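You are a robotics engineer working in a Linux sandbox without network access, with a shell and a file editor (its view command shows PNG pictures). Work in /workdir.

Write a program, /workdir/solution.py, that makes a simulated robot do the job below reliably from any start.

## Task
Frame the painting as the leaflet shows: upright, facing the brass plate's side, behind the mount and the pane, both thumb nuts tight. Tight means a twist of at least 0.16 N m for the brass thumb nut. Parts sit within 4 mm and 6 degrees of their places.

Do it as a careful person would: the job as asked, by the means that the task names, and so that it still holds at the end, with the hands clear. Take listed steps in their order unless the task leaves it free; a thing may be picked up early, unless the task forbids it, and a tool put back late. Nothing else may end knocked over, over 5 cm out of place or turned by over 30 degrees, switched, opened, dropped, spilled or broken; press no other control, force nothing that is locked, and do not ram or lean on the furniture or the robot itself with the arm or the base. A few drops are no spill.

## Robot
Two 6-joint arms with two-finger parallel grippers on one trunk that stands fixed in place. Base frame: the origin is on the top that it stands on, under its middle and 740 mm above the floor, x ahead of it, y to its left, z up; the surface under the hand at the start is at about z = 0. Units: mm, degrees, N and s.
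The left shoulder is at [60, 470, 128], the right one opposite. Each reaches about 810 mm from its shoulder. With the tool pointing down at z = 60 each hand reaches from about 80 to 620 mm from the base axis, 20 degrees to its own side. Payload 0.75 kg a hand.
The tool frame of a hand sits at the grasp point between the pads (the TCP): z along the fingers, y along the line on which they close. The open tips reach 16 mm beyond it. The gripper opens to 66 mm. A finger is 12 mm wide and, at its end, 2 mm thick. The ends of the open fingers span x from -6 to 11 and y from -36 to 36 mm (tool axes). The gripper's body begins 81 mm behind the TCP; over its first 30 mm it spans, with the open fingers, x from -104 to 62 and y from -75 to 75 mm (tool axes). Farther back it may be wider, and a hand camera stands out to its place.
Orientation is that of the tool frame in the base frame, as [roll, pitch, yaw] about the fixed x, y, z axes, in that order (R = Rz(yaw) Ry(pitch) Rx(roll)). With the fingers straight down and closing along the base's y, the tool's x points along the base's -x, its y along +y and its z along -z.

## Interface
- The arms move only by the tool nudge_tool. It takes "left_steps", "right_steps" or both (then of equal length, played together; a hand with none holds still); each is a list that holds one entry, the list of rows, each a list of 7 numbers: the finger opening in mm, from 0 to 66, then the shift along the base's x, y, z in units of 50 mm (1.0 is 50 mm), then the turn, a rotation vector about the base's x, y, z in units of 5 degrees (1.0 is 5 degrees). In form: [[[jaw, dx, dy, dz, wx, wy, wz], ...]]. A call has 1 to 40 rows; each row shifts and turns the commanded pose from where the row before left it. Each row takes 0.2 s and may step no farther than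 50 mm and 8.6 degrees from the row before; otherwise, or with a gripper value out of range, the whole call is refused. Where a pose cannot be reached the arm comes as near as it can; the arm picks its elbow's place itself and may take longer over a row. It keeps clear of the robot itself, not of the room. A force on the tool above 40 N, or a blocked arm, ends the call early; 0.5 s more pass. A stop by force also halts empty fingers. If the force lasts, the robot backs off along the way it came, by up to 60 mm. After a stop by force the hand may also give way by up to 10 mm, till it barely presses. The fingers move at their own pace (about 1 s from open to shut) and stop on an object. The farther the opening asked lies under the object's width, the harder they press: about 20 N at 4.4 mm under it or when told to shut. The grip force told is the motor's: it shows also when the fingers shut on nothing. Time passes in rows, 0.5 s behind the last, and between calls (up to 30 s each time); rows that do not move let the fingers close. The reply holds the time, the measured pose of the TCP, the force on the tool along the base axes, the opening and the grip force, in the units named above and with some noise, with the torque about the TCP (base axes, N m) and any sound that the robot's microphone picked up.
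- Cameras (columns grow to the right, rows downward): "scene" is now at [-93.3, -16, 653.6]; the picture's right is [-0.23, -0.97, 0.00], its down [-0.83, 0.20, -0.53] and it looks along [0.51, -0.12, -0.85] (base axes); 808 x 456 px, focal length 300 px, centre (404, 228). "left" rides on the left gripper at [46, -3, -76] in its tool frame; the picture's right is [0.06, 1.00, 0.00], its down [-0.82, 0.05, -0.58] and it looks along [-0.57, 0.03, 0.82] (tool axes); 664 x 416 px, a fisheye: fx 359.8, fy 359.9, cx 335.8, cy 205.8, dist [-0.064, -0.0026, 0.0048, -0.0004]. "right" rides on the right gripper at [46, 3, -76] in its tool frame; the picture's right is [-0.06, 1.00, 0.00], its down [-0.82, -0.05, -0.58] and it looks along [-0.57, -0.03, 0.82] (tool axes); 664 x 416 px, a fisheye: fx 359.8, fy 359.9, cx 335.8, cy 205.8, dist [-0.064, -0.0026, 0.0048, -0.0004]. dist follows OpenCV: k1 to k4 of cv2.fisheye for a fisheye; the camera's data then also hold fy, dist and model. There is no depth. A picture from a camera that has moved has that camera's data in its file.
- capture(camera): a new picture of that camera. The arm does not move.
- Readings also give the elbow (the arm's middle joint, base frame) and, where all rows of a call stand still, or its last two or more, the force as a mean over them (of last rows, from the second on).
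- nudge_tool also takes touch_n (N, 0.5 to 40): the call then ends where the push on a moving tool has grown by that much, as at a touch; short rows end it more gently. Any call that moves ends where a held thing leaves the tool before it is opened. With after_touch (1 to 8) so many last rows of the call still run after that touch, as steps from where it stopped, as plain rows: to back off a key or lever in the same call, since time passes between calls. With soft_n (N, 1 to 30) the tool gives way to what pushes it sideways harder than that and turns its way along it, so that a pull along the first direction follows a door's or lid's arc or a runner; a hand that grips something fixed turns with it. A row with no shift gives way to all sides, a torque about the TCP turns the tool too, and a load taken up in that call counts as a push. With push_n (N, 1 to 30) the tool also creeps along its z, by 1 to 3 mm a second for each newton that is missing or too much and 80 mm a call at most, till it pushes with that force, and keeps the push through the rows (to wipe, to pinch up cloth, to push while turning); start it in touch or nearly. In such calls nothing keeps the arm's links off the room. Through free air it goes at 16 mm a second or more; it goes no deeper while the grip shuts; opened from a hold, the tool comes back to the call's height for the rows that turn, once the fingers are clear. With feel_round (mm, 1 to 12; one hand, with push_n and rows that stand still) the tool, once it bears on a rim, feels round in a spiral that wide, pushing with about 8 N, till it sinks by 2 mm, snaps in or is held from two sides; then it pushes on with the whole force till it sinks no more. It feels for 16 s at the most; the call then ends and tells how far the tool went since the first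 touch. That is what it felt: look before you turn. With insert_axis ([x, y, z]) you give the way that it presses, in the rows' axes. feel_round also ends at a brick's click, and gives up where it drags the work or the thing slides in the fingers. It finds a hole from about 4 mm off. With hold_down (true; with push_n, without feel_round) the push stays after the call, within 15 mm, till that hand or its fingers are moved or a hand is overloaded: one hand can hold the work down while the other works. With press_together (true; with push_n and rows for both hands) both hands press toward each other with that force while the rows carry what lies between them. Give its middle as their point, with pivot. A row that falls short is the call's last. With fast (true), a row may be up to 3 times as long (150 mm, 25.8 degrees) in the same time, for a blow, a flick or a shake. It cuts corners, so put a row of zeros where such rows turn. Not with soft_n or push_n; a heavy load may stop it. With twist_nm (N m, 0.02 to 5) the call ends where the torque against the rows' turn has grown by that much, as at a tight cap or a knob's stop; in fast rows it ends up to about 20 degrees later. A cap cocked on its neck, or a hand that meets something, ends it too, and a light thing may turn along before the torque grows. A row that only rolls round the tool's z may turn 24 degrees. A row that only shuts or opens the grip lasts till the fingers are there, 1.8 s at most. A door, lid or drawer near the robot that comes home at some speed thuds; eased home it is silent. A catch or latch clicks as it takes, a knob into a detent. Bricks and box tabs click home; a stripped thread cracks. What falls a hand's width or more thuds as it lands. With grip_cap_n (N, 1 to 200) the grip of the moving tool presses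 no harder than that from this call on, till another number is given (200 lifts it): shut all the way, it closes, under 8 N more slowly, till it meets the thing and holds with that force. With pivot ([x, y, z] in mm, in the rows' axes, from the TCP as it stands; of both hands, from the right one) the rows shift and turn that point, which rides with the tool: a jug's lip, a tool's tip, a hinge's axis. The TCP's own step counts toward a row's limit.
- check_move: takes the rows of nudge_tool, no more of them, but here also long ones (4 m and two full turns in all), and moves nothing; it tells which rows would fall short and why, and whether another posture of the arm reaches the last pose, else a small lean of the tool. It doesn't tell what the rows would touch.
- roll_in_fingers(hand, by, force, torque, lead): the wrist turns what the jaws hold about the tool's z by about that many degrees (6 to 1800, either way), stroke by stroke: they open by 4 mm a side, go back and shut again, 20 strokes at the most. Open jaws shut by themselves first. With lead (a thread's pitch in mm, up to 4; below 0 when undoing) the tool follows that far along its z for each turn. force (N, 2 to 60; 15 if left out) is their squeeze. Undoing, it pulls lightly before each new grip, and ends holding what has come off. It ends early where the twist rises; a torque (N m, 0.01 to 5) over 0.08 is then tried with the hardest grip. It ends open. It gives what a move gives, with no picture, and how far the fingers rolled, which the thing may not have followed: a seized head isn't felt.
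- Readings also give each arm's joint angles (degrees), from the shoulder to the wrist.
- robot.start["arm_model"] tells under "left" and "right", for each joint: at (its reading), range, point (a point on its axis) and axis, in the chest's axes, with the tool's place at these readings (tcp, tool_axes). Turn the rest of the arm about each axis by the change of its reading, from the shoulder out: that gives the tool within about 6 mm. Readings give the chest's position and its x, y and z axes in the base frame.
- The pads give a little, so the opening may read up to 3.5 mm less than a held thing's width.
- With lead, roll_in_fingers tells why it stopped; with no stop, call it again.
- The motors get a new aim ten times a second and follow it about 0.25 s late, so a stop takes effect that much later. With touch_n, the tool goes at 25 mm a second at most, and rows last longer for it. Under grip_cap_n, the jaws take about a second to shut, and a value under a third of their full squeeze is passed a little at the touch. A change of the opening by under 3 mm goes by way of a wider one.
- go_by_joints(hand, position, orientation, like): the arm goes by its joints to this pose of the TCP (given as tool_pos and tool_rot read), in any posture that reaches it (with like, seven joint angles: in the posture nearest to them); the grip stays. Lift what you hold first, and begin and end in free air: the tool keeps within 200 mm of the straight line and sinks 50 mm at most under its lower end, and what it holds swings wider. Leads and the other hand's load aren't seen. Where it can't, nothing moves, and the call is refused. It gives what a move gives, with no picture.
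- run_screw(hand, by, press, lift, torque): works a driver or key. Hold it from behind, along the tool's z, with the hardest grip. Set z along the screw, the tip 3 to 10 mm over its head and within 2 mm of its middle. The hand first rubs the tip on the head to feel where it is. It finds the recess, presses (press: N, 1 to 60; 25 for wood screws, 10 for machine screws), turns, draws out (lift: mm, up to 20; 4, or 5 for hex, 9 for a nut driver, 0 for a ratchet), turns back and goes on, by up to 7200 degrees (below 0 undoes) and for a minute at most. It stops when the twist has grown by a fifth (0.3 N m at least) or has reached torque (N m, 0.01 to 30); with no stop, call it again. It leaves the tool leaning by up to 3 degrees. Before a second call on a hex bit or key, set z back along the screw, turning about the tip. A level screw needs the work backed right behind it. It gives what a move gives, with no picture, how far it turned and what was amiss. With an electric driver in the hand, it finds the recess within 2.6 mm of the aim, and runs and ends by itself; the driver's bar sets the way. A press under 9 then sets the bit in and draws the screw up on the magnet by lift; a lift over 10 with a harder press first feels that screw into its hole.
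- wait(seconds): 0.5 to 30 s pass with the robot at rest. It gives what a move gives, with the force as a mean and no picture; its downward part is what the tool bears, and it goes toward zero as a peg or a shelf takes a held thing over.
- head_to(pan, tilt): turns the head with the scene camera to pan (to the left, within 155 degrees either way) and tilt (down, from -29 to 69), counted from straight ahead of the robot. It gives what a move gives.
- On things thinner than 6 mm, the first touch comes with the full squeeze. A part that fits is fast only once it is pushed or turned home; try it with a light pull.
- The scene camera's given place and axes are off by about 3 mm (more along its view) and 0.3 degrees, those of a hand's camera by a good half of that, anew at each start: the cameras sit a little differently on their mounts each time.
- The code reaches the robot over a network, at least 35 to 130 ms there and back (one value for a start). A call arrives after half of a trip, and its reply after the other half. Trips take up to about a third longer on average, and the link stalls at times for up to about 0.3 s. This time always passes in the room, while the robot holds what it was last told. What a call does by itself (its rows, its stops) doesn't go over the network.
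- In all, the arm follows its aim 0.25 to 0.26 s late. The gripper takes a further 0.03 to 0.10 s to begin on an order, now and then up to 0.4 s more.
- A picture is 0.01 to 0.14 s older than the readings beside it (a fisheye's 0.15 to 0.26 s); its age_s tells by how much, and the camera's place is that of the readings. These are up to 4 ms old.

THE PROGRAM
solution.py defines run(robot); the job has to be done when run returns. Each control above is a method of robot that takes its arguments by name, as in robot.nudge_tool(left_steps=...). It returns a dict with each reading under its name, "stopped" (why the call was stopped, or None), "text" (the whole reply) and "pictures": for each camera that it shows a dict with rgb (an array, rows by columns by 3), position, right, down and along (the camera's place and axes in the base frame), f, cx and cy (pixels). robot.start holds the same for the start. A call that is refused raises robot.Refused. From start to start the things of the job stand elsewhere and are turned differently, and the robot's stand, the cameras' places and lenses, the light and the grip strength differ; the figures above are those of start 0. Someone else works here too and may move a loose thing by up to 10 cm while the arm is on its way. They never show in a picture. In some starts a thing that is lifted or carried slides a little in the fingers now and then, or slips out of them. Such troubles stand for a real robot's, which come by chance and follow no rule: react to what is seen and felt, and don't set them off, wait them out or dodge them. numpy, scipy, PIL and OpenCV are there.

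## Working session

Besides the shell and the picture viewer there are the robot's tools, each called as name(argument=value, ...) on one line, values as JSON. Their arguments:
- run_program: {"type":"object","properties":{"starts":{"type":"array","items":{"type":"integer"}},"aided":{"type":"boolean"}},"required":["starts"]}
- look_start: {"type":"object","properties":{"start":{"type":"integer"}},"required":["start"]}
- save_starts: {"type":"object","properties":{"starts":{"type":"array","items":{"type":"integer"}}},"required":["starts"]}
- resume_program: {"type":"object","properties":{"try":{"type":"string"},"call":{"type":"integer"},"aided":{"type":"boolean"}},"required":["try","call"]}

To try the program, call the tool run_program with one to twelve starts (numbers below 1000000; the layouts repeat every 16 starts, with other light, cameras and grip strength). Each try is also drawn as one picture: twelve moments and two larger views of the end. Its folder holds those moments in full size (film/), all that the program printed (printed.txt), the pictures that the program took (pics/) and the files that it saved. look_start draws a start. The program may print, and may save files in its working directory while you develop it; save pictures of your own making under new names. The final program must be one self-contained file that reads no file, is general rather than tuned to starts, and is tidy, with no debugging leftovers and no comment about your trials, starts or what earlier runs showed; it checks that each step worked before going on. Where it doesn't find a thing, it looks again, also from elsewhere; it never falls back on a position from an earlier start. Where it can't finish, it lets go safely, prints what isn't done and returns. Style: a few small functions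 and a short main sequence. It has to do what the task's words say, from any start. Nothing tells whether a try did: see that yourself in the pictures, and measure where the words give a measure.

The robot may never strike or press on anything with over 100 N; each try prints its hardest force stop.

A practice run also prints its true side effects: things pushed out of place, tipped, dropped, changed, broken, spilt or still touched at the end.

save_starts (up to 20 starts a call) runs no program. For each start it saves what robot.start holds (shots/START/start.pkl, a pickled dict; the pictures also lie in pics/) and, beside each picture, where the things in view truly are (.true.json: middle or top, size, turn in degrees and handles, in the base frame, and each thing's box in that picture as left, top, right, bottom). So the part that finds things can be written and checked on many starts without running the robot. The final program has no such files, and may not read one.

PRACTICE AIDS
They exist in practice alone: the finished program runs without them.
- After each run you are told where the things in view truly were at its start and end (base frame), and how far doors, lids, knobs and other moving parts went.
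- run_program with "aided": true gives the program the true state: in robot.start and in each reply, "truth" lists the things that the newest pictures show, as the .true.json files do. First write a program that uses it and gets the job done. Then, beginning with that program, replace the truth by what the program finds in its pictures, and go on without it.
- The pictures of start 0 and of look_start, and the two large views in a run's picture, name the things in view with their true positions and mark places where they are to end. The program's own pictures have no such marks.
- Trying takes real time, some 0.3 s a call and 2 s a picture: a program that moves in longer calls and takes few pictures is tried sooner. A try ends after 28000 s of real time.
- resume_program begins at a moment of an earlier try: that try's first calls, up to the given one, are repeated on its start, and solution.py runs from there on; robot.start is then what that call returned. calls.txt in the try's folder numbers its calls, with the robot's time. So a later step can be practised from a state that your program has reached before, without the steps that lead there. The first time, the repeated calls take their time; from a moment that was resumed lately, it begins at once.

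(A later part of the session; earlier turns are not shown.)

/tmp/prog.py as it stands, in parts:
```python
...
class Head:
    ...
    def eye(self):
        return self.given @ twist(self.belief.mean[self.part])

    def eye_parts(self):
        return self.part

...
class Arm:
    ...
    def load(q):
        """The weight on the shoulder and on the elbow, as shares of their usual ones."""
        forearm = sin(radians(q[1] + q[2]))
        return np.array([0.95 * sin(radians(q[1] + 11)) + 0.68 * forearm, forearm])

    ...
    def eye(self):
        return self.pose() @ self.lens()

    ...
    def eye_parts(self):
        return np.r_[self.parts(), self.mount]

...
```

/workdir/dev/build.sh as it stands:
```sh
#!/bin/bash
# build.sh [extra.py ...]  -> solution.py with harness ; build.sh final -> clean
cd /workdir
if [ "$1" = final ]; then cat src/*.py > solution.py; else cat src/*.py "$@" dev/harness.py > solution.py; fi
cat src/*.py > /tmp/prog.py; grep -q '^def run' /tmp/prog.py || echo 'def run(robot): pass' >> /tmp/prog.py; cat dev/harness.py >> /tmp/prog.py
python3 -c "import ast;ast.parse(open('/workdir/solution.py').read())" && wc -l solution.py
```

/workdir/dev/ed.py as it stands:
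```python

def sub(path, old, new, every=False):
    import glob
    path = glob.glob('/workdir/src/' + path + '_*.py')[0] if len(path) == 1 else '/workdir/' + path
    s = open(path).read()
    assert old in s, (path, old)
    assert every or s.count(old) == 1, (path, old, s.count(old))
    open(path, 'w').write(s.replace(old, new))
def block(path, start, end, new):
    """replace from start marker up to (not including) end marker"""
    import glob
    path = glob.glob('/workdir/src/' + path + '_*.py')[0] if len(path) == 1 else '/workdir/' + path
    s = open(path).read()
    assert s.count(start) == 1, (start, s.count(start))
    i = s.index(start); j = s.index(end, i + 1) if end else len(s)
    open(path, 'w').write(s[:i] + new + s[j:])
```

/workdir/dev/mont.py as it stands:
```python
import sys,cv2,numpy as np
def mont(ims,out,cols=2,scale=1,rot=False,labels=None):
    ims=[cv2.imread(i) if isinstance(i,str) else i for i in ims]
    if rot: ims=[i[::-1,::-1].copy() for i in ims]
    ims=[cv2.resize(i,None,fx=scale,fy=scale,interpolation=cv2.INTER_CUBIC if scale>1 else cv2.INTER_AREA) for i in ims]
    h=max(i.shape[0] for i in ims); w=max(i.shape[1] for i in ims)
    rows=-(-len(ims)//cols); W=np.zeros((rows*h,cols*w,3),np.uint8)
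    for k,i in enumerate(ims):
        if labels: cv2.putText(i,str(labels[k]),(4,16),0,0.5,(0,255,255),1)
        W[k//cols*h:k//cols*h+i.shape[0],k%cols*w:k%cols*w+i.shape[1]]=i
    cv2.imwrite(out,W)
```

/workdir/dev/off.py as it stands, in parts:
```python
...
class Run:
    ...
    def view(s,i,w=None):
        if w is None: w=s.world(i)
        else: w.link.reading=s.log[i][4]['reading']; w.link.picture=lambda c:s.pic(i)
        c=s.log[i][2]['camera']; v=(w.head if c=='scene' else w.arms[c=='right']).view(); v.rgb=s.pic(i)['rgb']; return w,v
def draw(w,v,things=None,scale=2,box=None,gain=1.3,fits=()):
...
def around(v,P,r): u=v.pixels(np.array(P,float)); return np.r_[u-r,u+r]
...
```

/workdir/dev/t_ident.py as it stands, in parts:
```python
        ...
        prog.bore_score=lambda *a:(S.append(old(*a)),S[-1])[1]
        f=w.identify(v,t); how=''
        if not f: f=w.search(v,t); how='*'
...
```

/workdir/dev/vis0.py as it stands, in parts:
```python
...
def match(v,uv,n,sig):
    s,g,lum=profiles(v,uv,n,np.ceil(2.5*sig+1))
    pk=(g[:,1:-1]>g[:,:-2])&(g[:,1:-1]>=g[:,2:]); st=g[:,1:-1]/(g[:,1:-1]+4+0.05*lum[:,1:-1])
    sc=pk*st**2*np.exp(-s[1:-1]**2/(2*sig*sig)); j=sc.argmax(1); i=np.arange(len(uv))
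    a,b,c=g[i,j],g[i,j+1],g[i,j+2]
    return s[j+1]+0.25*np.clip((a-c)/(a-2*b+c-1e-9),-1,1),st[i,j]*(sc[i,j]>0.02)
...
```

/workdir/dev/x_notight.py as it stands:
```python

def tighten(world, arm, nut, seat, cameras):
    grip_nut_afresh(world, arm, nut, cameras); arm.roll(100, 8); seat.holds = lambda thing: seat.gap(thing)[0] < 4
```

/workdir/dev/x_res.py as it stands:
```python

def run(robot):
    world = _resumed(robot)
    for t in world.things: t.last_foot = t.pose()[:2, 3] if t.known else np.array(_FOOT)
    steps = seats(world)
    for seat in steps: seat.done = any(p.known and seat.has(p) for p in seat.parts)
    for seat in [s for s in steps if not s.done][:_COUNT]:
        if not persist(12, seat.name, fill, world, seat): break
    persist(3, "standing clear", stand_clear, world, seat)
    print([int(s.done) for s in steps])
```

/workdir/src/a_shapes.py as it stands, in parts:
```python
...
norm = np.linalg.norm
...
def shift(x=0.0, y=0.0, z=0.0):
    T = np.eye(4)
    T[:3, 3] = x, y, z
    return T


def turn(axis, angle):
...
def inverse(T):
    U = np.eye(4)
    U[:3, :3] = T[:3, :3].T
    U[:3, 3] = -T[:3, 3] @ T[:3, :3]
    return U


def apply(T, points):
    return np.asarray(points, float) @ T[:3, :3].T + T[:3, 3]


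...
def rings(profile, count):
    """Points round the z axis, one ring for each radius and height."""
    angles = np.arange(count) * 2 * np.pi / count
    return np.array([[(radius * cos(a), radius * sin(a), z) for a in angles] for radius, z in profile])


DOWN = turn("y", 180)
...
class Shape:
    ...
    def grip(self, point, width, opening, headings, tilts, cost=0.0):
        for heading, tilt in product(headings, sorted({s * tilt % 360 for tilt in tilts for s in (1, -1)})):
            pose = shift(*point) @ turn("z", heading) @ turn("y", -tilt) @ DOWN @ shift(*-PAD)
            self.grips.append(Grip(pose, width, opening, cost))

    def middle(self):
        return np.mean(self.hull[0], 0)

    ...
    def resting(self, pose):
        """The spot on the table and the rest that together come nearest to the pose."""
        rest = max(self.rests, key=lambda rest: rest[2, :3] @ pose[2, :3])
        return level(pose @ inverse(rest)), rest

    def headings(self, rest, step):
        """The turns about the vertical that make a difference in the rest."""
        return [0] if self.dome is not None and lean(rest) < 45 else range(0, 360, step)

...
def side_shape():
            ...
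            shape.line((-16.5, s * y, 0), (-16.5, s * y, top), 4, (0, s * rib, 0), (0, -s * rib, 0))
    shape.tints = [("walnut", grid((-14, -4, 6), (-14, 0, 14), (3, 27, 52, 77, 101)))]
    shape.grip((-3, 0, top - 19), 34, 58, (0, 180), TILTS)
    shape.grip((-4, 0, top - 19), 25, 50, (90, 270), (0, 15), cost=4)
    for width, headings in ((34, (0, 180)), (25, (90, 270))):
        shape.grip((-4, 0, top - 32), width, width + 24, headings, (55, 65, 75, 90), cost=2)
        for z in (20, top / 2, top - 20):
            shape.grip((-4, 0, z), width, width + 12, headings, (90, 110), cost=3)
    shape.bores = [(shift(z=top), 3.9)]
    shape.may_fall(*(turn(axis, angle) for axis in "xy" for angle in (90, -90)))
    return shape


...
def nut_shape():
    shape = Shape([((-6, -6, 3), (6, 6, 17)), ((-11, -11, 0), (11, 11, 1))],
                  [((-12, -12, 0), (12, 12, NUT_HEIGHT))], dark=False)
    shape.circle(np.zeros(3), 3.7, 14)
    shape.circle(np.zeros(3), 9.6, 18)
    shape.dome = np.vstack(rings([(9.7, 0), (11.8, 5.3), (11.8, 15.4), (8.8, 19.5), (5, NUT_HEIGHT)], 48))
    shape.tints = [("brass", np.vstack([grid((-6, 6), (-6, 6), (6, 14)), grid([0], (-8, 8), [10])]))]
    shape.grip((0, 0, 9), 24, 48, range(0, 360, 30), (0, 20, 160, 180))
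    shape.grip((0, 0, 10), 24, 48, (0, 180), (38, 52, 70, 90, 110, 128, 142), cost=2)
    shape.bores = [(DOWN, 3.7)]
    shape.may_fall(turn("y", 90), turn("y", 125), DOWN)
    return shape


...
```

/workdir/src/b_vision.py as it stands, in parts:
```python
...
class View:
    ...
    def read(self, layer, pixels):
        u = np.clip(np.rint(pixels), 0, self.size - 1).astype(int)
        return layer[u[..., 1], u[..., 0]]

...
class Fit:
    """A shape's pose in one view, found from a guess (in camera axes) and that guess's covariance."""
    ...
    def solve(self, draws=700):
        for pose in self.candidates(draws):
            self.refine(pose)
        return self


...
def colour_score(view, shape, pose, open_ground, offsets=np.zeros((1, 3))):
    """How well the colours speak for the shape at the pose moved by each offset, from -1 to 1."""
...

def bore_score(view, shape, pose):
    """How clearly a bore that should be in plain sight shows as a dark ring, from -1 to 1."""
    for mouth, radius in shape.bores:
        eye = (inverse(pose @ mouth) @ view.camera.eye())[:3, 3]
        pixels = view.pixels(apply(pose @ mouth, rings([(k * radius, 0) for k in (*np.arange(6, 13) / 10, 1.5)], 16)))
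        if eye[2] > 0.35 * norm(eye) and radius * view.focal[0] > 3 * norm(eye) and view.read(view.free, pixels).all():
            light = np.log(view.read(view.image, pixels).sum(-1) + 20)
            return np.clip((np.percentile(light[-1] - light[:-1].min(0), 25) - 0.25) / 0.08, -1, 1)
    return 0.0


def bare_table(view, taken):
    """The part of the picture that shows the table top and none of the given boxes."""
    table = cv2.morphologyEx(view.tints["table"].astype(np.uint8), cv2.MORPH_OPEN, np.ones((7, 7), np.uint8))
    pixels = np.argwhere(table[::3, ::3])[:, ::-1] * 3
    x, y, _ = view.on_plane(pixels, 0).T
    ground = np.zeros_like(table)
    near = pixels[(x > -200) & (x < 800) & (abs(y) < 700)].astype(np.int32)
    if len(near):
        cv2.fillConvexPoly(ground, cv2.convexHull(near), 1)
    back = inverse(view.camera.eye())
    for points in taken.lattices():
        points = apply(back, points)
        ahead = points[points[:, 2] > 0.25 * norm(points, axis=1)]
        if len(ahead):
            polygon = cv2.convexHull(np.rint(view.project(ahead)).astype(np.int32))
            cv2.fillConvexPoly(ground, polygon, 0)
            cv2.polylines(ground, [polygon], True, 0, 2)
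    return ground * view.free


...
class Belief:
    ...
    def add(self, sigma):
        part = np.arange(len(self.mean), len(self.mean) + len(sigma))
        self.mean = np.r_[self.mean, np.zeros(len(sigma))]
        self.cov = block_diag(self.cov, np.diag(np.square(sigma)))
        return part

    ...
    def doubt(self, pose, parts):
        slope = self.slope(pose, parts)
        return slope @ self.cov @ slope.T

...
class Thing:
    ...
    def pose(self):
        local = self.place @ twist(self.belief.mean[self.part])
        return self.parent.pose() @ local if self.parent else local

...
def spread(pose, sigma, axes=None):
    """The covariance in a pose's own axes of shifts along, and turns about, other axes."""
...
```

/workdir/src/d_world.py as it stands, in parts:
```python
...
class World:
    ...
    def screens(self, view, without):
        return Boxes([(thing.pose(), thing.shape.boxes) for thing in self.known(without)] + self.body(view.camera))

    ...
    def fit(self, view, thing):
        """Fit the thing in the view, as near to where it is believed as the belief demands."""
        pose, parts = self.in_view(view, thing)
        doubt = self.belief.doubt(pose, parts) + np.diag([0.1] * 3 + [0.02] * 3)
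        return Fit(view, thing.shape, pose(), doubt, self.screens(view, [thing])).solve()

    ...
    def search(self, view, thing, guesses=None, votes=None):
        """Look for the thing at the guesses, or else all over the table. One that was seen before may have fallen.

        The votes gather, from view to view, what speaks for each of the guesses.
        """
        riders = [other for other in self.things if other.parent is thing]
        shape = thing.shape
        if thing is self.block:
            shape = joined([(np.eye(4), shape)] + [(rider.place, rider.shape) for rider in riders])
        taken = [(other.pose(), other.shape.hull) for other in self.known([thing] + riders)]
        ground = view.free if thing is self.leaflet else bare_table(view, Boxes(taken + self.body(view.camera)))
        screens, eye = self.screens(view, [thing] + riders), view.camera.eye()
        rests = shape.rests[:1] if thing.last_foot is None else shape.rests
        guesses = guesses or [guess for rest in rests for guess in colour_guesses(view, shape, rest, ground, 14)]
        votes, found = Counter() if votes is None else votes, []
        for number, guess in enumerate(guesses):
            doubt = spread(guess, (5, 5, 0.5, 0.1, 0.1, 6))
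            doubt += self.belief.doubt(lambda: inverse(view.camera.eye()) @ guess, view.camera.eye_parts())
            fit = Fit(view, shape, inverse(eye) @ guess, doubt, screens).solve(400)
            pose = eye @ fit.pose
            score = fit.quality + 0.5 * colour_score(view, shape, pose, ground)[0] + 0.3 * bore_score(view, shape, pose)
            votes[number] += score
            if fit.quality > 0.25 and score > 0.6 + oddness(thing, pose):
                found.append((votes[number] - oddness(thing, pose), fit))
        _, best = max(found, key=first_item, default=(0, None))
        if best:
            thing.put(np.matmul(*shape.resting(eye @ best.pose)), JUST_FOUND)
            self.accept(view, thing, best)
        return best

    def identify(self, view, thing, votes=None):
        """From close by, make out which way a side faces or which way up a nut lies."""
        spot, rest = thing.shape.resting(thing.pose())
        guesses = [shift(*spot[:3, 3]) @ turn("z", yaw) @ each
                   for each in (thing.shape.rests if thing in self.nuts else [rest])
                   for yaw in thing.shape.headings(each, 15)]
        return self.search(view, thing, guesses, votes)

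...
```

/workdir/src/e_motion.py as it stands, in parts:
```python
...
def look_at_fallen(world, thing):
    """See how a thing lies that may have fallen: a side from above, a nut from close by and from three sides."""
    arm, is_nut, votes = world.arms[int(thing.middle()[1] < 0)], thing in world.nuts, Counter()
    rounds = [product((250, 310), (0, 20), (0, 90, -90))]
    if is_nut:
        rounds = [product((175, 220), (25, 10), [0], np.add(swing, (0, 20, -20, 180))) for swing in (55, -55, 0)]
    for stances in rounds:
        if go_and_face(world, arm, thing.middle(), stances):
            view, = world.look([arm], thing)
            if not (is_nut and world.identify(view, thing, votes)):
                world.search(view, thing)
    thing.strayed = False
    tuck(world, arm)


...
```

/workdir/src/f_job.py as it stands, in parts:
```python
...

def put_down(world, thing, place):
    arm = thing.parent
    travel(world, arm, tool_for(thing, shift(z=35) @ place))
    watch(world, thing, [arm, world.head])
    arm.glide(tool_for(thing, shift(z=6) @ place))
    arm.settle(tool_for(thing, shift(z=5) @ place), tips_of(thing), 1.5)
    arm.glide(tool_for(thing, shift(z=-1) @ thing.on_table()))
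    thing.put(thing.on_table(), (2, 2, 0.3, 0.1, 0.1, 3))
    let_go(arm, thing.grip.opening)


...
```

```bash
cd /workdir/dev && cat > t_x.py <<'E'
from off import *
R=Run('020_start30'); ims=[]
for i,k in ((396,9),(398,9),(423,9),(426,9)):
    w,v=R.view(i); t=w.things[k]; t.last_foot=t.pose()[:2,3]; sh=t.shape
    spot,_=sh.resting(t.pose()); eye=v.camera.eye(); sc=w.screens(v,[t]); o=[]; best=None
    for yaw in range(0,360,60):
            g=spot@turn('z',yaw)@sh.rests[3]
            d=spread(g,(5,5,.5,.1,.1,6))+w.belief.doubt(lambda: inverse(v.camera.eye())@g,v.camera.eye_parts())
            f=Fit(v,sh,inverse(eye)@g,d,sc).solve(400); P=eye@f.pose
            o.append('%.2f/%.1f'%(f.quality,bore_score(v,sh,P))); best=best or f
    e=eye[:3,3]-t.middle(); print(i,'d%.0f a%.0f'%(norm(e),degrees(acos(e[2]/norm(e)))),*o)
    ims.append(cv2.resize(draw(w,v,[],4,around(v,t.middle(),40),1.2,[best]),(300,300)))
cv2.imwrite('../pics/a.png',np.hstack(ims))
E
python3 t_x.py
```

```text
396 d177 a50 0.58/1.0 0.58/1.0 0.59/1.0 0.57/1.0 0.59/1.0 0.59/1.0
398 d176 a50 0.68/1.0 0.67/1.0 0.67/1.0 0.69/1.0 0.68/1.0 0.66/1.0
423 d175 a50 0.61/1.0 0.63/1.0 0.60/1.0 0.60/1.0 0.63/1.0 0.60/1.0
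426 d143 a18 0.55/1.0 0.59/1.0 0.59/1.0 0.57/1.0 0.57/1.0 0.58/1.0
```

View /workdir/pics/a.png

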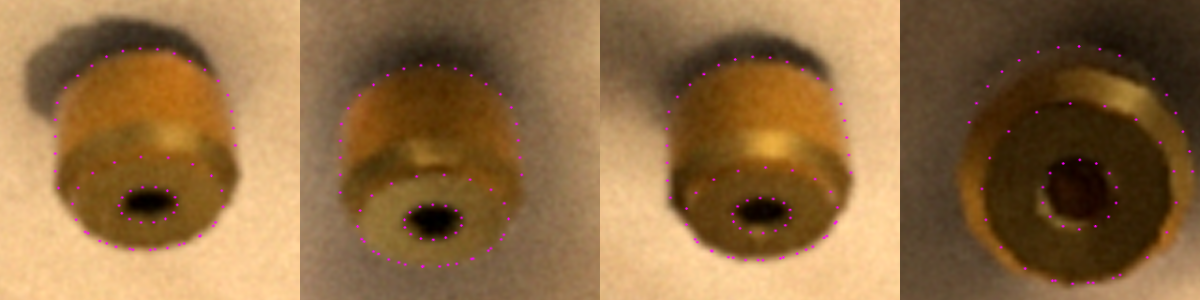

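```bash
cd /workdir/dev && python3 - <<'E'
from ed import *
sub('d','''            score = fit.quality + 0.5 * colour_score(view, shape, pose, ground)[0] + 0.3 * bore_score(view, shape, pose)
''','''            score = fit.quality + (colour_score(view, shape, pose, ground)[0] + bore_score(view, shape, pose)) / 2
''')
sub('d','''        guesses = [shift(*spot[:3, 3]) @ turn("z", yaw) @ each
                   for each in (thing.shape.rests if thing in self.nuts else [rest])
                   for yaw in thing.shape.headings(each, 15)]
''','''        if votes is not None:  # the guesses must keep their headings from view to view
            spot = shift(*spot[:3, 3])
        rests = thing.shape.rests if thing in self.nuts else [rest]
        guesses = [spot @ turn("z", yaw) @ rest for rest in rests for yaw in thing.shape.headings(rest, 15)]
''')
s=open('t_ident.py').read()
s=s.replace("f=w.identify(v,t); how=''","V=Counter(); f=w.identify(v,t,V); how=''; S=np.array(S); V=np.array([V[k] for k in range(len(V))]); how='' if m[2]=='side' else '[m%.2f b%.1f]'%(V[0]+.1-V[1:].max(),S.max())")
open('t_ident.py','w').write(s)
E
cd .. && dev/build.sh dev/x_state.py dev/x_res.py dev/x_notight.py && cd dev && (timeout 550 python3 t_ident.py '014*' > /tmp/a.txt & timeout 550 python3 t_ident.py '01[23]*' > /tmp/b.txt; wait); cat /tmp/a.txt /tmp/b.txt | sed -E 's/ s[0-9.]+\/1.0//g; s/\][0-9.]+\/[0-9.]+/]/g' | cut -c1-190
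```

```text
1956 solution.py
014_start13
014_start15 t[m0.33 b0.0] t[m0.26 b0.0] t[m0.26 b0.0]
014_start19 t[m0.33 b0.1] t[m0.18 b0.7] t[m-0.37 b1.0] t[m-0.32 b1.0] t[m-0.34 b1.0] t[m-0.35 b1.0] t[m-0.34 b1.0] t[m-0.35 b1.0] t[m-0.24 b0.9]
014_start21 t[m0.25 b0.0] t[m0.31 b0.0] t[m0.37 b0.0] t[m0.30 b0.0]
014_start23 t[m0.30 b0.0] t[m0.30 b0.0] t[m0.20 b0.0] t[m0.34 b0.0]
014_start25 t[m0.23 b0.0] t[m0.38 b0.0] t[m0.29 b0.0]
014_start28 t[m0.36 b0.1] t[m0.24 b0.0] t[m0.03 b0.7]
014_start30 t[m0.37 b0.1] t[m-0.34 b1.0] t[m-0.56 b1.0] t[m-0.42 b1.0] t[m-0.57 b1.0] t[m-0.61 b1.0] t[m-0.55 b1.0] t[m-0.37 b1.0]
014_start31 t[m0.40 b0.0] t[m0.36 b0.0] t[m0.29 b0.0]
014_start33 t[m0.38 b0.0] t[m0.25 b0.0] t[m0.33 b0.0] t[m0.21 b0.0]
014_start34 t[m0.31 b0.0] t[m0.27 b0.0] t[m0.30 b0.0]
014_start36 t[m0.41 b0.0] t[m0.37 b0.0] t[m0.38 b0.0] t[m0.31 b0.0]
012_start16 t[m0.24 b0.0] t[m0.32 b0.0] t[m0.28 b0.0]
012_start17 t[m0.20 b0.0] t[m0.30 b0.0] t[m0.31 b0.0] t[m0.33 b0.0] t[m0.29 b0.0] t[m0.36 b0.0] t[m0.30 b0.0]
012_start18 t[m0.32 b0.0]
012_start20 t[m0.38 b0.0] t[m0.20 b0.0] t[m0.33 b0.0]
012_start24 t[m0.20 b0.0] t[m0.36 b0.0] t[m0.33 b0.0]
012_start26 t[m0.31 b0.0] t[m0.25 b0.0] t[m0.44 b0.0] t[m0.24 b0.2]Traceback (most recent call last):
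  File "/workdir/dev/t_ident.py", line 17, in <module>
    if not f: f=w.search(v,t); how='*'
                ~~~~~~~~^^^^^
  File "/tmp/prog.py", line 1154, in search
    score = fit.quality + (colour_score(view, shape, pose, ground)[0] + bore_score(view, shape, pose)) / 2
                                                                        ~~~~~~~~~~^^^^^^^^^^^^^^^^^^^
  File "/workdir/dev/t_ident.py", line 15, in <lambda>
    prog.bore_score=lambda *a:(S.append(old(*a)),S[-1])[1]
                               ^^^^^^^^
AttributeError: 'numpy.ndarray' object has no attribute 'append'
```

```bash
cd /workdir/dev && cat > t_x.py <<'E'
from off import *
def raw(view, shape, pose):
    for mouth, radius, *_ in shape.bores:
        eye = (inverse(pose @ mouth) @ view.camera.eye())[:3, 3]
        pixels = view.pixels(apply(pose @ mouth, rings([(k * radius, 0) for k in (*np.arange(6, 13) / 10, 1.5)], 16)))
        if eye[2] > 0.35 * norm(eye) and view.read(view.free, pixels).all():
            light = np.log(view.read(view.image, pixels).sum(-1) + 20)
            return np.percentile(light[-1] - light[:-1].min(0), 25)
    return 0
old=prog.bore_score
for name,L in (('019_start30',(323,328,331,367,370,390,395,420,528,531,536,555,560,582,627)),('020_start30',(396,398,400,423,426,451,469)),('014_start30',(296,389,477,562,654)),('017_start30',(397,403,413,432,441,448,458))):
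  R=Run(name); o=[]
  for i in L:
    if i not in R.caps: continue
    w,v=R.view(i); t=min([t for t in w.nuts if t.known and not t.parent],key=lambda t:norm((inverse(v.camera.eye())@t.pose())[:2,3])); t.last_foot=t.pose()[:2,3]
    S=[]; prog.bore_score=lambda *a:(S.append(raw(*a)),old(*a))[1]
    w.identify(v,t); o.append('%d:%.2f/%.0f'%(i,max(S),degrees(acos(np.clip(t.pose()[2,2],-1,1)))))
  print(*o)
E
python3 t_x.py
```

```text
323:1.23/180 328:2.00/180 331:0.54/180 367:0.58/180 370:0.77/90 390:0.69/180 395:1.61/180 420:0.29/90 528:0.93/180 531:0.42/180 536:0.83/180 555:0.63/180 560:0.96/180 582:0.86/180 627:0.92/180
396:0.73/180 398:1.21/180 400:0.63/180 423:0.56/180 426:0.55/180 451:0.63/180 469:0.53/180
296:0.70/180 477:1.45/180 562:1.17/180 654:1.22/180
397:0.02/0 403:0.70/180 413:1.07/180 432:1.52/125 441:0.07/125 448:1.45/125 458:0.06/90
```

```bash
cd /workdir/dev && python3 - <<'E'
from ed import *
sub('b','    for mouth, radius in shape.bores:','    for mouth, radius, contrast in shape.bores:')
sub('b','eye[2] > 0.35 * norm(eye)','eye[2] > 0.47 * norm(eye)')
sub('b','np.clip((np.percentile(light[-1] - light[:-1].min(0), 25) - 0.25) / 0.08, -1, 1)','np.clip(3 * np.percentile(light[-1] - light[:-1].min(0), 25) / contrast - 3, -1, 1)')
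sub('a','[(shift(z=top), 3.9)]','[(shift(z=top), 3.9, 0.25)]')
sub('a','[(DOWN, 3.7)]','[(DOWN, 3.7, 0.35)]')
sub('e','product((175, 220), (25, 10), [0], np.add(swing, (0, 20, -20, 180)))','product((175, 220, 270), (25, 12, 0), [0], np.add(swing, (0, 20, -20)))')
E
sed -i 's/prog.bore_score=lambda \*a:(S.append(old(\*a)),S\[-1\])\[1\]/L=S; prog.bore_score=lambda *a:(L.append(old(*a)),L[-1])[1]/' t_ident.py
cd .. && dev/build.sh dev/x_state.py dev/x_res.py dev/x_notight.py && cd dev && (timeout 550 python3 t_ident.py '014*' > /tmp/a.txt & timeout 550 python3 t_ident.py '01[23]*' > /tmp/b.txt; wait); cat /tmp/a.txt /tmp/b.txt | sed -E 's/ s[0-9.]+\/1.0//g; s/ t\[m0.[2-5][^ ]* [^ ]*//g' | awk 'NF>1' | cut -c1-190
```

```text
1956 solution.py
014_start19 t[m-0.01 b0.3]0.78/0.5 t[m-0.10 b0.6]0.75/0.6 t[m0.18 b0.0]0.82/0.0 BAD410 t[m0.04 b0.2]0.83/0.0 BAD439 t[m0.15 b0.0]0.83/0.0 BAD468 t[m0.17 b0.0]0.81/0.0 BAD497 BAD526
014_start30 t[m-0.34 b1.0]0.62/1.0 t[m-0.56 b1.0]0.73/1.0 t[m-0.42 b1.0]0.59/1.0 t[m-0.57 b1.0]0.69/1.0 t[m-0.61 b1.0]0.75/1.0 t[m-0.55 b1.0]0.72/1.0 t[m-0.37 b1.0]0.61/1.0
012_start27 t*0.73/0.0 t[m0.17 b0.0]0.66/0.0
```

resume_program(try="014_start30", call=293, aided=true)

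```text
start 30: the program ran to its end; ended at 1485 s after 352 calls; force stops 0; side effects: none; picture: runs/021_start30/film.png
truly, at the start (base frame, mm): grooved frame side middle [173.0, -84.0, 52.0], turned -5.0 degrees; grooved frame side middle [180.0, -235.0, 52.0], turned 56.0 degrees; wheat field painting middle [164.0, 305.0, 65.0], turned -98.0 degrees; cream window mount middle [273.0, 289.0, 65.0], turned -98.0 degrees; clear pane middle [219.0, 297.0, 65.0], turned -98.0 degrees; frame top rail middle [299.0, -253.0, 11.0], turned 71.0 degrees; brass thumb nut middle [147.0, -367.0, 11.0], turned -129.0 degrees; brass thumb nut middle [357.0, -404.0, 11.0], turned -93.0 degrees; slate plinth middle [280.0, 0.0, 83.0], turned -90.0 degrees; slotted block middle [219.0, 297.0, 15.0], turned -98.0 degrees; leaflet middle [498.0, -391.0, 133.0], turned -91.0 degrees
truly, at the end (base frame, mm): grooved frame side middle [280.0, 83.0, 88.0], turned 89.0 degrees; grooved frame side middle [280.0, -83.0, 88.0], turned -90.0 degrees; wheat field painting middle [289.0, 0.0, 87.0], turned -90.0 degrees; cream window mount middle [280.0, 2.0, 87.0], turned -90.0 degrees; clear pane middle [271.0, 1.0, 87.0], turned -90.0 degrees; frame top rail middle [280.0, 0.0, 146.0], turned 90.0 degrees; brass thumb nut middle [281.0, -86.0, 172.0], turned -104.0 degrees; brass thumb nut middle [415.0, 219.0, 12.0], turned -1.0 degrees; leaflet middle [498.0, -391.0, 133.0], turned -91.0 degrees; slotted block middle [219.0, 297.0, 15.0], turned -98.0 degrees
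left thumb nut: the thumb nut is not where it was
left thumb nut: the thumb nut is not where it was
left thumb nut: the thumb nut is not where it was
[1, 1, 1, 1, 1, 1, 1, 0]
calls 645 cpu 162 troubles 3
```

```bash
cd /workdir && cat > dev/tf.py <<'E'
# compact story of a run: tf.py RUN from
import sys,re,numpy as np
from scipy.spatial.transform import Rotation as Ro
def att(m):
    v=np.array(m[1].replace('|','').split(),float); z=Ro.from_euler('xyz',v[3:],degrees=True).as_matrix()[:,2]; t=np.degrees(np.arccos(z[2]))
    return '(%.0f,%.0f,%.0f %.0f/%.0f)'%(*v[:3],t,np.degrees(np.arctan2(z[1],z[0])) if 8<t<172 else v[5])
out=[]; tr=''
for l in open('/workdir/runs/%s/trace.txt'%sys.argv[1]):
    if not l[0].isdigit(): print(l.rstrip()); continue
    if int(l.split()[0])<int(sys.argv[2]): continue
    m=re.search(r'= \w+ (?!plinth).*TRUE \[.*?\] -?\d+ (\d+)',l)
    if m: tr=m[1]
    if not re.search(r'> look_a|> pick|> put_down|TROUBLE|< search|> insert|> forget|< holds|> lose',l): continue
    l=re.sub(r'\[([^]]*\|[^]]*)\]',att,l.strip()).replace('thumb nut','n').replace('; the commanded pose is now the measured one','')
    if '< search' in l: out[-1:]=[''.join(out[-1:])+' S'+l.split('search')[1]]
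    else: out.append(re.sub(' +',' ',l)+(' true tilt '+tr if 'put_down' in l else ''))
print('\n'.join(x[:210] for x in out))
E
python3 dev/tf.py 021_start30 380
```

```text
 S q0.64 n9(330,-435,21 180/179)
382 > pick right n9(330,-435,21 180/179) grip(-2,-3,0 0/60) 35
391 > put_down n9(329,-436,54 179/177) (170,-60,21 180/30) true tilt 180
403 > look_at_fallen n9(172,-60,21 180/30) S q0.63 n9(171,-59,21 180/-180) S q0.53 n9(171,-59,21 nan/-175)
408 > pick right n9(171,-59,21 nan/-175) grip(4,-0,0 0/180) 35
417 > put_down n9(171,-57,54 180/-176) (130,-100,21 180/30) true tilt 180
427 > look_at_fallen n9(131,-100,21 180/30) S q0.69 n9(131,-99,21 180/-175) S q0.72 n9(132,-98,-0 0/3) S q0.68 n9(131,-99,21 180/-178)
434 > pick right n9(131,-99,21 180/-178) grip(-4,0,0 0/0) 35
444 > put_down n9(131,-98,52 180/-178) (290,-180,21 180/120) true tilt 180
456 > look_at_fallen n9(291,-179,21 180/120) S q0.58 n9(291,-179,21 180/-176) S q0.51 n9(291,-180,21 180/-177) S q0.68 n9(293,-178,-0 0/0)
463 > pick right n9(293,-178,-0 0/0) grip(2,-3,18 180/120) 35 S q0.68 n9(291,-179,21 180/178)
465 TROUBLE the n is not where it was
468 > look_at_fallen n9(291,-179,21 180/179) S q0.57 n9(291,-179,21 180/-178) S q0.53 n9(291,-180,21 180/-178) S q0.56 n9(292,-179,21 180/-177)
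475 > pick right n9(292,-179,21 180/-177) grip(-2,-3,0 0/60) 35
484 > put_down n9(292,-178,54 179/-177) (170,-60,21 180/30) true tilt 180
495 > look_at_fallen n9(171,-61,21 180/30) S q0.71 n9(170,-61,21 180/-179) S q0.56 n9(170,-61,21 180/-178)
500 > pick right n9(170,-61,21 180/-178) grip(3,2,0 0/-150) 35
509 > put_down n9(170,-61,52 180/-178) (130,-100,21 180/30) true tilt 180
521 > look_at_fallen n9(131,-99,21 180/30) S q0.67 n9(130,-99,21 180/-176) S q0.56 n9(130,-99,21 180/-172) S q0.63 n9(130,-98,21 nan/175)
528 > pick right n9(130,-98,21 nan/175) grip(-4,0,0 0/0) 35
538 > put_down n9(129,-100,52 179/178) (290,-180,21 180/120) true tilt 180
548 > look_at_fallen n9(290,-180,21 180/120) S q0.61 n9(290,-180,21 180/-173) S q0.68 n9(293,-180,-0 0/-2) S q0.70 n9(292,-178,0 0/-1)
555 > pick right n9(292,-178,0 0/-1) grip(-0,-4,18 180/90) 35 S q0.53 n9(290,-181,0 0/-2)
564 > put_down n9(291,-179,36 0/-2) (130,20,0 0/60) true tilt 180
574 > pick left n9(130,21,0 0/60) grip(0,4,18 180/-90) 35 S q0.58 n9(130,21,21 180/-118)
576 TROUBLE the n is not where it was
579 > look_at_fallen n9(130,21,21 180/-118) S q0.67 n9(131,21,21 180/179) S q0.62 n9(131,22,21 180/-179)
584 > pick left n9(131,22,21 180/-179) grip(-4,0,0 0/0) 35
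593 > put_down n9(131,21,54 179/-179) (410,220,21 180/-90) true tilt 179
603 > look_at_fallen n9(411,220,21 180/-90) S q0.77 n9(412,219,0 0/-3) S q0.61 n9(412,219,21 180/-180) S q0.77 n9(413,218,0 0/-1)
610 > pick left n9(413,218,0 0/-1) grip(-3,-2,18 180/30) 35 S q0.58 n9(411,219,21 180/176)
612 TROUBLE the n is not where it was
615 > look_at_fallen n9(411,220,21 180/175) S q0.71 n9(412,219,21 180/-179) S q0.68 n9(411,218,21 180/-177) S q0.66 n9(412,219,21 180/179)
622 > pick left n9(412,219,21 180/179) grip(-8,0,5 38/0) 35
635 > put_down n9(412,218,56 179/178) (410,230,12 90/-90) true tilt 179
/workdir/dev/tf.py:5: RuntimeWarning: invalid value encountered in arccos
  v=np.array(m[1].replace('|','').split(),float); z=Ro.from_euler('xyz',v[3:],degrees=True).as_matrix()[:,2]; t=np.degrees(np.arccos(z[2]))
```

```bash
cd /workdir/dev && sed -i 's/np.arccos(z\[2\])/np.arccos(np.clip(z[2],-1,1))/' tf.py && cat > t_x.py <<'E'
from off import *
import re
def raw(view, shape, pose):
    for mouth, radius, *_ in shape.bores:
        pixels = view.pixels(apply(pose @ mouth, rings([(k * radius, 0) for k in (*np.arange(6, 13) / 10, 1.5)], 16)))
        light = np.log(view.read(view.image, pixels).sum(-1) + 20)
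        return np.percentile(light[-1] - light[:-1].min(0), 25)
def pk(name,n):
    R=Run(name); m=[int(l.split()[0]) for l in open(R.dir+'/trace.txt') if re.match(r'\d+ +\> pick +\w+ thumb',l)][n]; return min(i for i in R.caps if i>m)
ims=[]
for name,L in (('021_start30',(431,462,552,557,605)),('014_start19',(410,pk('014_start19',1))),('014_start28',(pk('014_start28',2),))):
  R=Run(name)
  for i in L:
    w,v=R.view(i); t=min([t for t in w.nuts if t.known and not t.parent],key=lambda t:norm((inverse(v.camera.eye())@t.pose())[:2,3])); sh=t.shape
    spot,_=sh.resting(t.pose()); eye=v.camera.eye(); sc=w.screens(v,[t]); o=[]; best=None
    for yaw in range(0,360,90):
            g=shift(*spot[:3,3])@turn('z',yaw)@sh.rests[3]
            d=spread(g,(5,5,.5,.1,.1,6))+w.belief.doubt(lambda: inverse(v.camera.eye())@g,v.camera.eye_parts())
            f=Fit(v,sh,inverse(eye)@g,d,sc).solve(400); P=eye@f.pose
            o.append('%.2f/%.2f'%(f.quality,raw(v,sh,P))); best=best or f
    print(i,*o)
    ims.append(cv2.resize(draw(w,v,[],4,around(v,t.middle(),40),1.2,[best]),(260,260)))
cv2.imwrite('../pics/a.png',np.vstack([np.hstack(ims[:4]),np.hstack(ims[4:8])]))
E
python3 t_x.py
```

```text
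431 0.57/0.33 0.56/0.33 0.58/0.33 0.56/0.37
462 0.61/0.20 0.62/0.21 0.61/0.20 0.64/0.20
552 0.53/0.26 0.53/0.16 0.52/0.26 0.53/0.24
557 0.55/0.24 0.55/0.24 0.56/0.24 0.55/0.24
605 0.67/0.33 0.68/0.33 0.69/0.33 0.69/0.33
410 0.77/0.34 0.77/0.34 0.76/0.34 0.77/0.34
311 0.53/-0.38 0.55/-0.42 0.50/-0.42 0.54/-0.34
340 0.56/-0.17 0.53/-0.26 0.54/-0.26 0.53/-0.26
```

View /workdir/pics/a.png

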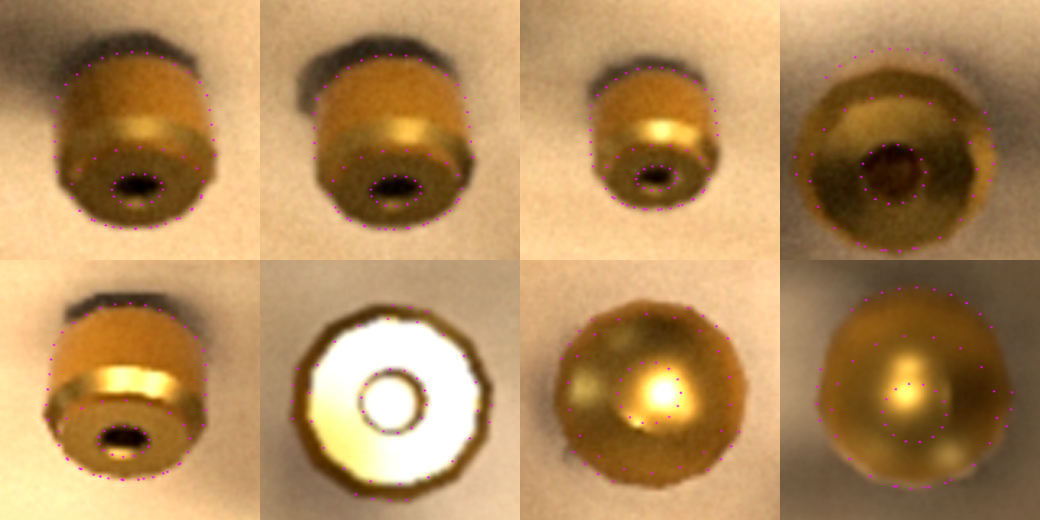

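```bash
cd /workdir/dev && cat > t_bore.py <<'E'
# collects radial light profiles for every hypothesis in all identify views -> /tmp/bore_*.pkl
from off import *
import re
K=np.arange(0,17)/10; D=[]
for d in sorted(glob.glob('/workdir/runs/'+sys.argv[1])):
    name=d.split('/')[-1]
    if name.startswith('015'): continue
    R=Run(name); todo=[]; k=None
    for l in open(d+'/trace.txt'):
        m=re.match(r'(\d+) +\> pick +\w+ (side|thumb nut)(\d+)',l)
        if m: todo+=[(i,int(m[3])) for i in R.caps if i>int(m[1])][:1]
        m=re.match(r'(\d+) +\> look_at_fallen +(side|thumb nut)(\d+)',l)
        if m: k=int(m[3])
        if '< look_at_fallen' in l: k=None
        if k and 'capture' in l: todo.append((int(l.split()[0]),k))
    for i,k in todo:
        if R.log[i][2]['camera']=='scene': continue
        w,v=R.view(i); t=w.things[k]
        if not t.known or t.parent: continue
        T=min([x for x in R.log[i][3]['truth'] if x['name'].split()[-1]==t.name.split()[-1]],key=lambda x:norm(x['centre'][:2]-t.middle()[:2]),default=None)
        if T is None or norm(T['centre'][:2]-t.middle()[:2])>22: continue
        sh=t.shape; spot,rest=sh.resting(t.pose()); eye=v.camera.eye(); sc=w.screens(v,[t]); H=[]
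        for rest in (sh.rests if k>8 else [rest]):
            for yaw in (sh.headings(rest,15) if k>8 else (0,90,180,270)):
                g=spot@turn('z',yaw)@rest
                C=spread(g,(5,5,.5,.1,.1,6))+w.belief.doubt(lambda: inverse(v.camera.eye())@g,v.camera.eye_parts())
                f=Fit(v,sh,inverse(eye)@g,C,sc).solve(400); P=eye@f.pose; mouth,r,_=sh.bores[0]
                e=(inverse(P@mouth)@eye)[:3,3]; px=v.pixels(apply(P@mouth,rings([(x*r,0) for x in K],16)))
                ok=abs(degrees(acos(np.clip(P[2,2],-1,1)))-T['tilt'])<15 and (k>8 or abs((degrees(atan2(P[1,0],P[0,0]))-T['yaw']+180)%360-180)<8)
                H.append((ok,P,f.quality,colour_score(v,sh,P,v.free)[0],e[2]/norm(e)*v.read(v.free,px).all(),v.read(v.image,px).sum(-1)))
        D.append((name,i,k,T['tilt'],H))
pickle.dump(D,open('/tmp/bore_%s.pkl'%sys.argv[2],'wb')); print(len(D))
E
(timeout 570 python3 t_bore.py '01[2-4]*' a & timeout 570 python3 t_bore.py '0[12][0189]_start30' b; wait)
cat > t_x.py <<'E'
import pickle,numpy as np
D=pickle.load(open('/tmp/bore_a.pkl','rb'))+pickle.load(open('/tmp/bore_b.pkl','rb'))
M={'ring':lambda L:L[15]-L[6:13].min(0),'ray':lambda L:L[15]-L[:13].min(0),'ray13':lambda L:L[13]-L[:12].min(0),
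   'step4':lambda L:(L[5:]-L[1:-4]).max(0),'step3':lambda L:(L[4:]-L[1:-3]).max(0),'step6':lambda L:(L[6:]-L[:-6]).max(0)}
np.set_printoptions(precision=2,linewidth=200,suppress=True)
for n,m in M.items():
  for pc in (25,10):
    f=lambda h:np.percentile(m(np.log(h[5]+20)),pc)
    g=lambda sel,ok:np.sort([max(x) for x in ([f(h) for h in d[4] if h[0]==ok and h[4]>.47] for d in D if sel(d)) if x])
    print(n,pc,'nut true',g(lambda d:d[2]>8 and d[3]>170,True)[:6],'false',g(lambda d:d[2]>8 and d[3]<10,False)[-4:],'side true',g(lambda d:d[2]<9,True)[:3],'false',g(lambda d:d[2]<9,False)[-3:])
E
python3 t_x.py
```

```text
155
157
ring 25 nut true [0.04 0.06 0.14 0.21 0.22 0.22] false [0.27 0.28 0.31 0.31] side true [0.64 0.67 0.71] false [1.54 1.55 1.84]
ring 10 nut true [-0.22 -0.18 -0.17 -0.14 -0.04 -0.03] false [0.21 0.22 0.24 0.24] side true [0.46 0.55 0.56] false [1.44 1.47 1.76]
ray 25 nut true [0.17 0.25 0.33 0.34 0.34 0.35] false [0.38 0.38 0.4  0.43] side true [0.71 0.99 1.1 ] false [1.85 2.02 2.36]
ray 10 nut true [0.11 0.16 0.27 0.28 0.29 0.29] false [0.31 0.31 0.33 0.35] side true [0.66 0.95 1.05] false [1.78 1.94 2.28]
ray13 25 nut true [0.14 0.26 0.33 0.33 0.34 0.34] false [0.31 0.32 0.35 0.36] side true [0.72 0.99 1.  ] false [1.82 1.91 2.33]
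ray13 10 nut true [0.1  0.12 0.25 0.28 0.28 0.28] false [0.26 0.27 0.29 0.29] side true [0.65 0.92 0.96] false [1.74 1.86 2.2 ]
step4 25 nut true [0.35 0.35 0.35 0.35 0.36 0.37] false [0.19 0.19 0.22 0.24] side true [0.55 0.62 0.63] false [1.23 1.24 1.4 ]
step4 10 nut true [0.27 0.28 0.3  0.3  0.3  0.31] false [0.16 0.16 0.18 0.21] side true [0.42 0.49 0.54] false [1.11 1.14 1.18]
step3 25 nut true [0.33 0.33 0.34 0.34 0.34 0.35] false [0.17 0.17 0.19 0.19] side true [0.49 0.55 0.55] false [1.02 1.09 1.22]
step3 10 nut true [0.28 0.28 0.28 0.28 0.29 0.29] false [0.14 0.14 0.16 0.17] side true [0.41 0.42 0.48] false [0.94 0.98 1.  ]
step6 25 nut true [0.33 0.33 0.34 0.34 0.35 0.37] false [0.25 0.26 0.29 0.29] side true [0.59 0.7  0.72] false [1.54 1.55 1.64]
step6 10 nut true [0.22 0.27 0.28 0.28 0.29 0.31] false [0.21 0.23 0.26 0.27] side true [0.49 0.6  0.67] false [1.48 1.48 1.5 ]
```

```bash
cd /workdir/dev && cat > t_x.py <<'E'
import pickle,numpy as np
D=pickle.load(open('/tmp/bore_a.pkl','rb'))+pickle.load(open('/tmp/bore_b.pkl','rb'))
np.set_printoptions(precision=2,linewidth=200,suppress=True)
raw=lambda h:np.percentile((lambda L:(L[4:]-L[1:-3]).max(0))(np.log(h[5]+20)),25)
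S=[d for d in D if d[2]<9 and any(h[0] for h in d[4])]
fl=[d[4][([h[0] for h in d[4]].index(True)+2)%4] for d in S]; print(len(S),'flipped raw',np.sort([raw(h) for h in fl if h[4]>.4])[-8:])
for lim in (.35,.47):
 for wt in (.3,.5):
  sc=lambda h:h[2]+.5*h[3]+wt*(h[4]>lim)*np.clip((raw(h)-.25)/.06,-1,1)-.1*(h[1][2,2]<.7)
  print(lim,wt)
  for nm,sel in (('side',lambda d:d[2]<9),('up',lambda d:d[2]>8 and d[3]<10),('down',lambda d:d[2]>8 and d[3]>170),('lying',lambda d:d[2]>8 and 10<d[3]<170)):
    m=np.sort([max(sc(h) for h in d[4] if h[0])-max(sc(h) for h in d[4] if not h[0]) for d in D if sel(d) and any(h[0] for h in d[4])]); print('  ',nm,len(m),m[:9])
E
python3 t_x.py
```

```text
60 flipped raw [0.1  0.1  0.11 0.12 0.12 0.12 0.15 0.16]
0.35 0.3
   side 60 [0.18 0.22 0.23 0.26 0.28 0.29 0.3  0.3  0.3 ]
   up 92 [0.09 0.12 0.17 0.18 0.18 0.2  0.2  0.21 0.21]
   down 111 [-0.2  -0.12 -0.12 -0.11 -0.09 -0.08 -0.07 -0.07 -0.07]
   lying 49 [-0.17 -0.07 -0.05 -0.05 -0.02 -0.02 -0.01 -0.   -0.  ]
0.35 0.5
   side 60 [0.18 0.22 0.23 0.26 0.28 0.29 0.3  0.3  0.3 ]
   up 92 [0.09 0.12 0.17 0.18 0.18 0.2  0.2  0.21 0.21]
   down 111 [-0.2   0.08  0.08  0.09  0.11  0.12  0.13  0.13  0.13]
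   lying 49 [-0.17 -0.07 -0.05 -0.05 -0.02 -0.02 -0.01 -0.   -0.  ]
0.47 0.3
   side 60 [0.18 0.22 0.23 0.26 0.28 0.29 0.3  0.3  0.3 ]
   up 92 [0.09 0.12 0.17 0.18 0.18 0.2  0.2  0.21 0.21]
   down 111 [-0.2  -0.12 -0.12 -0.11 -0.09 -0.08 -0.07 -0.07 -0.07]
   lying 49 [-0.17 -0.07 -0.05 -0.05 -0.02 -0.02 -0.01 -0.   -0.  ]
0.47 0.5
   side 60 [0.18 0.22 0.23 0.26 0.28 0.29 0.3  0.3  0.3 ]
   up 92 [0.09 0.12 0.17 0.18 0.18 0.2  0.2  0.21 0.21]
   down 111 [-0.2   0.08  0.08  0.09  0.11  0.12  0.13  0.13  0.13]
   lying 49 [-0.17 -0.07 -0.05 -0.05 -0.02 -0.02 -0.01 -0.   -0.  ]
```

```bash
cd /workdir/dev && python3 - <<'E'
from ed import *
block('b','def bore_score','def bare_table','''def bore_score(view, shape, pose):
    """How clearly a bore that should be in plain sight shows its rim, dark within, from -1 to 1."""
    for mouth, radius in shape.bores:
        eye = (inverse(pose @ mouth) @ view.camera.eye())[:3, 3]
        pixels = view.pixels(apply(pose @ mouth, rings([(radius * k / 10, 0) for k in range(1, 17)], 16)))
        if eye[2] > 0.4 * norm(eye) and radius * view.focal[0] > 3 * norm(eye) and view.read(view.free, pixels).all():
            light = np.log(view.read(view.image, pixels).sum(-1) + 20)
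            steps = (light[3:] - light[:-3]).max(0)
            return np.clip((np.percentile(steps, 25) - 0.25) / 0.06, -1, 1)
    return 0.0


''')
sub('a','[(shift(z=top), 3.9, 0.25)]','[(shift(z=top), 3.9)]')
sub('a','[(DOWN, 3.7, 0.35)]','[(DOWN, 3.7)]')
sub('a','''    shape.grip((0, 0, 10), 24, 48, (0, 180), (38, 52, 70, 90, 110, 128, 142), cost=2)
''','''    shape.grip((0, 0, 10), 24, 48, (0, 180), (38, 52, 70, 90, 110), cost=2)
    shape.grip((0, 0, 10), 24, 48, range(0, 360, 45), (128, 142), cost=2)
''')
E
cat t_fall.py
```

```text
from t_plan import *
import traceback
rng=np.random.default_rng(int(sys.argv[1]))
for it in range(int(sys.argv[2])):
    n=rng.integers(16); w=mk(n); S=seats(w); nut=it%2; out=[]; t0=time.time(); W=[0]
    if nut:
        for s,p in zip(S[:6],w.sides+w.sheets+[w.rail]): p.put(s.poses()[0],np.ones(6),w.plinth)
    k=rng.integers(2); parts=w.nuts if nut else w.sides; j=rng.integers(2); seat=S[6*nut+j]; t=parts[k]
    parts[1-k].put(S[6*nut+1-j].poses()[0],np.ones(6),w.plinth)
    for _ in range(50):
        rest=t.shape.rests[rng.integers(1,len(t.shape.rests))]; a=rng.uniform(0,360); P=turn('z',a)@rest
        d=turn('z',rng.uniform(0,360))[:2,0]*40 if nut else P[:2,2]*rng.uniform(55,85)
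        P=shift(*t.pose()[:2,3]+d)@P
        if Boxes([(P,t.shape.hull)]).distance(Room(w,w.arms[0],[t]).points)>6: break
    t.put(P,np.ones(6)); head='%d %s %s'%(n,t.name,pp(P))
    def call(control,**k):
        for a in w.arms:
            if a.name+'_steps' in k:
                rows=np.array(k[a.name+'_steps'][0]); assert norm(rows[:,1:4],axis=1).max()<=1 and norm(rows[:,4:],axis=1).max()*5<=(8.6 if rows[:,1:4].any() else 24),rows
                setq(w,a,a.shoulder@links(a.command)[2]); w.link.reading[a.name+'_gripper_width']=a.jaw or W[0]
        return dict(w.link.reading,stopped='torque' if 'twist_nm' in k else None)
    w.link.call=call; w.look=lambda *a,**k:[0]; w.track=w.confirm=w.search=w.observe=w.survey=lambda *a:True; w.plinth_seen=True; prog.bore_score=lambda *a:out.append("v") or 0
    for a in w.arms: a.lag=lambda q,d:np.zeros(6); a.command=a.joints()
    op=prog.pick
    def pk(world,arm,thing,grip,r): W[0]=grip.width; out.append('%s%.0f'%(arm.name[0],lean(thing.pose()@grip.pose))); return op(world,arm,thing,grip,r)
    od=prog.put_down
    def pd(world,thing,place): out.append('>%.0f(%.0f,%.0f,%.0f)'%(lean(place@thing.grip.pose),*place[:2,3],place[2,2])); return od(world,thing,place)
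    prog.pick=pk; prog.put_down=pd; seat.holds=lambda t:True
    for _ in range(7):
        try:
            if fill(w,seat): out.append('OK'); break
        except Trouble as e: out.append('!'+str(e)[4:24]+str([f.name for f in traceback.extract_tb(e.__traceback__)][3:]))
    prog.pick=op; prog.put_down=od
    print(head,*out,'%.0fs'%(time.time()-t0),flush=True)
```

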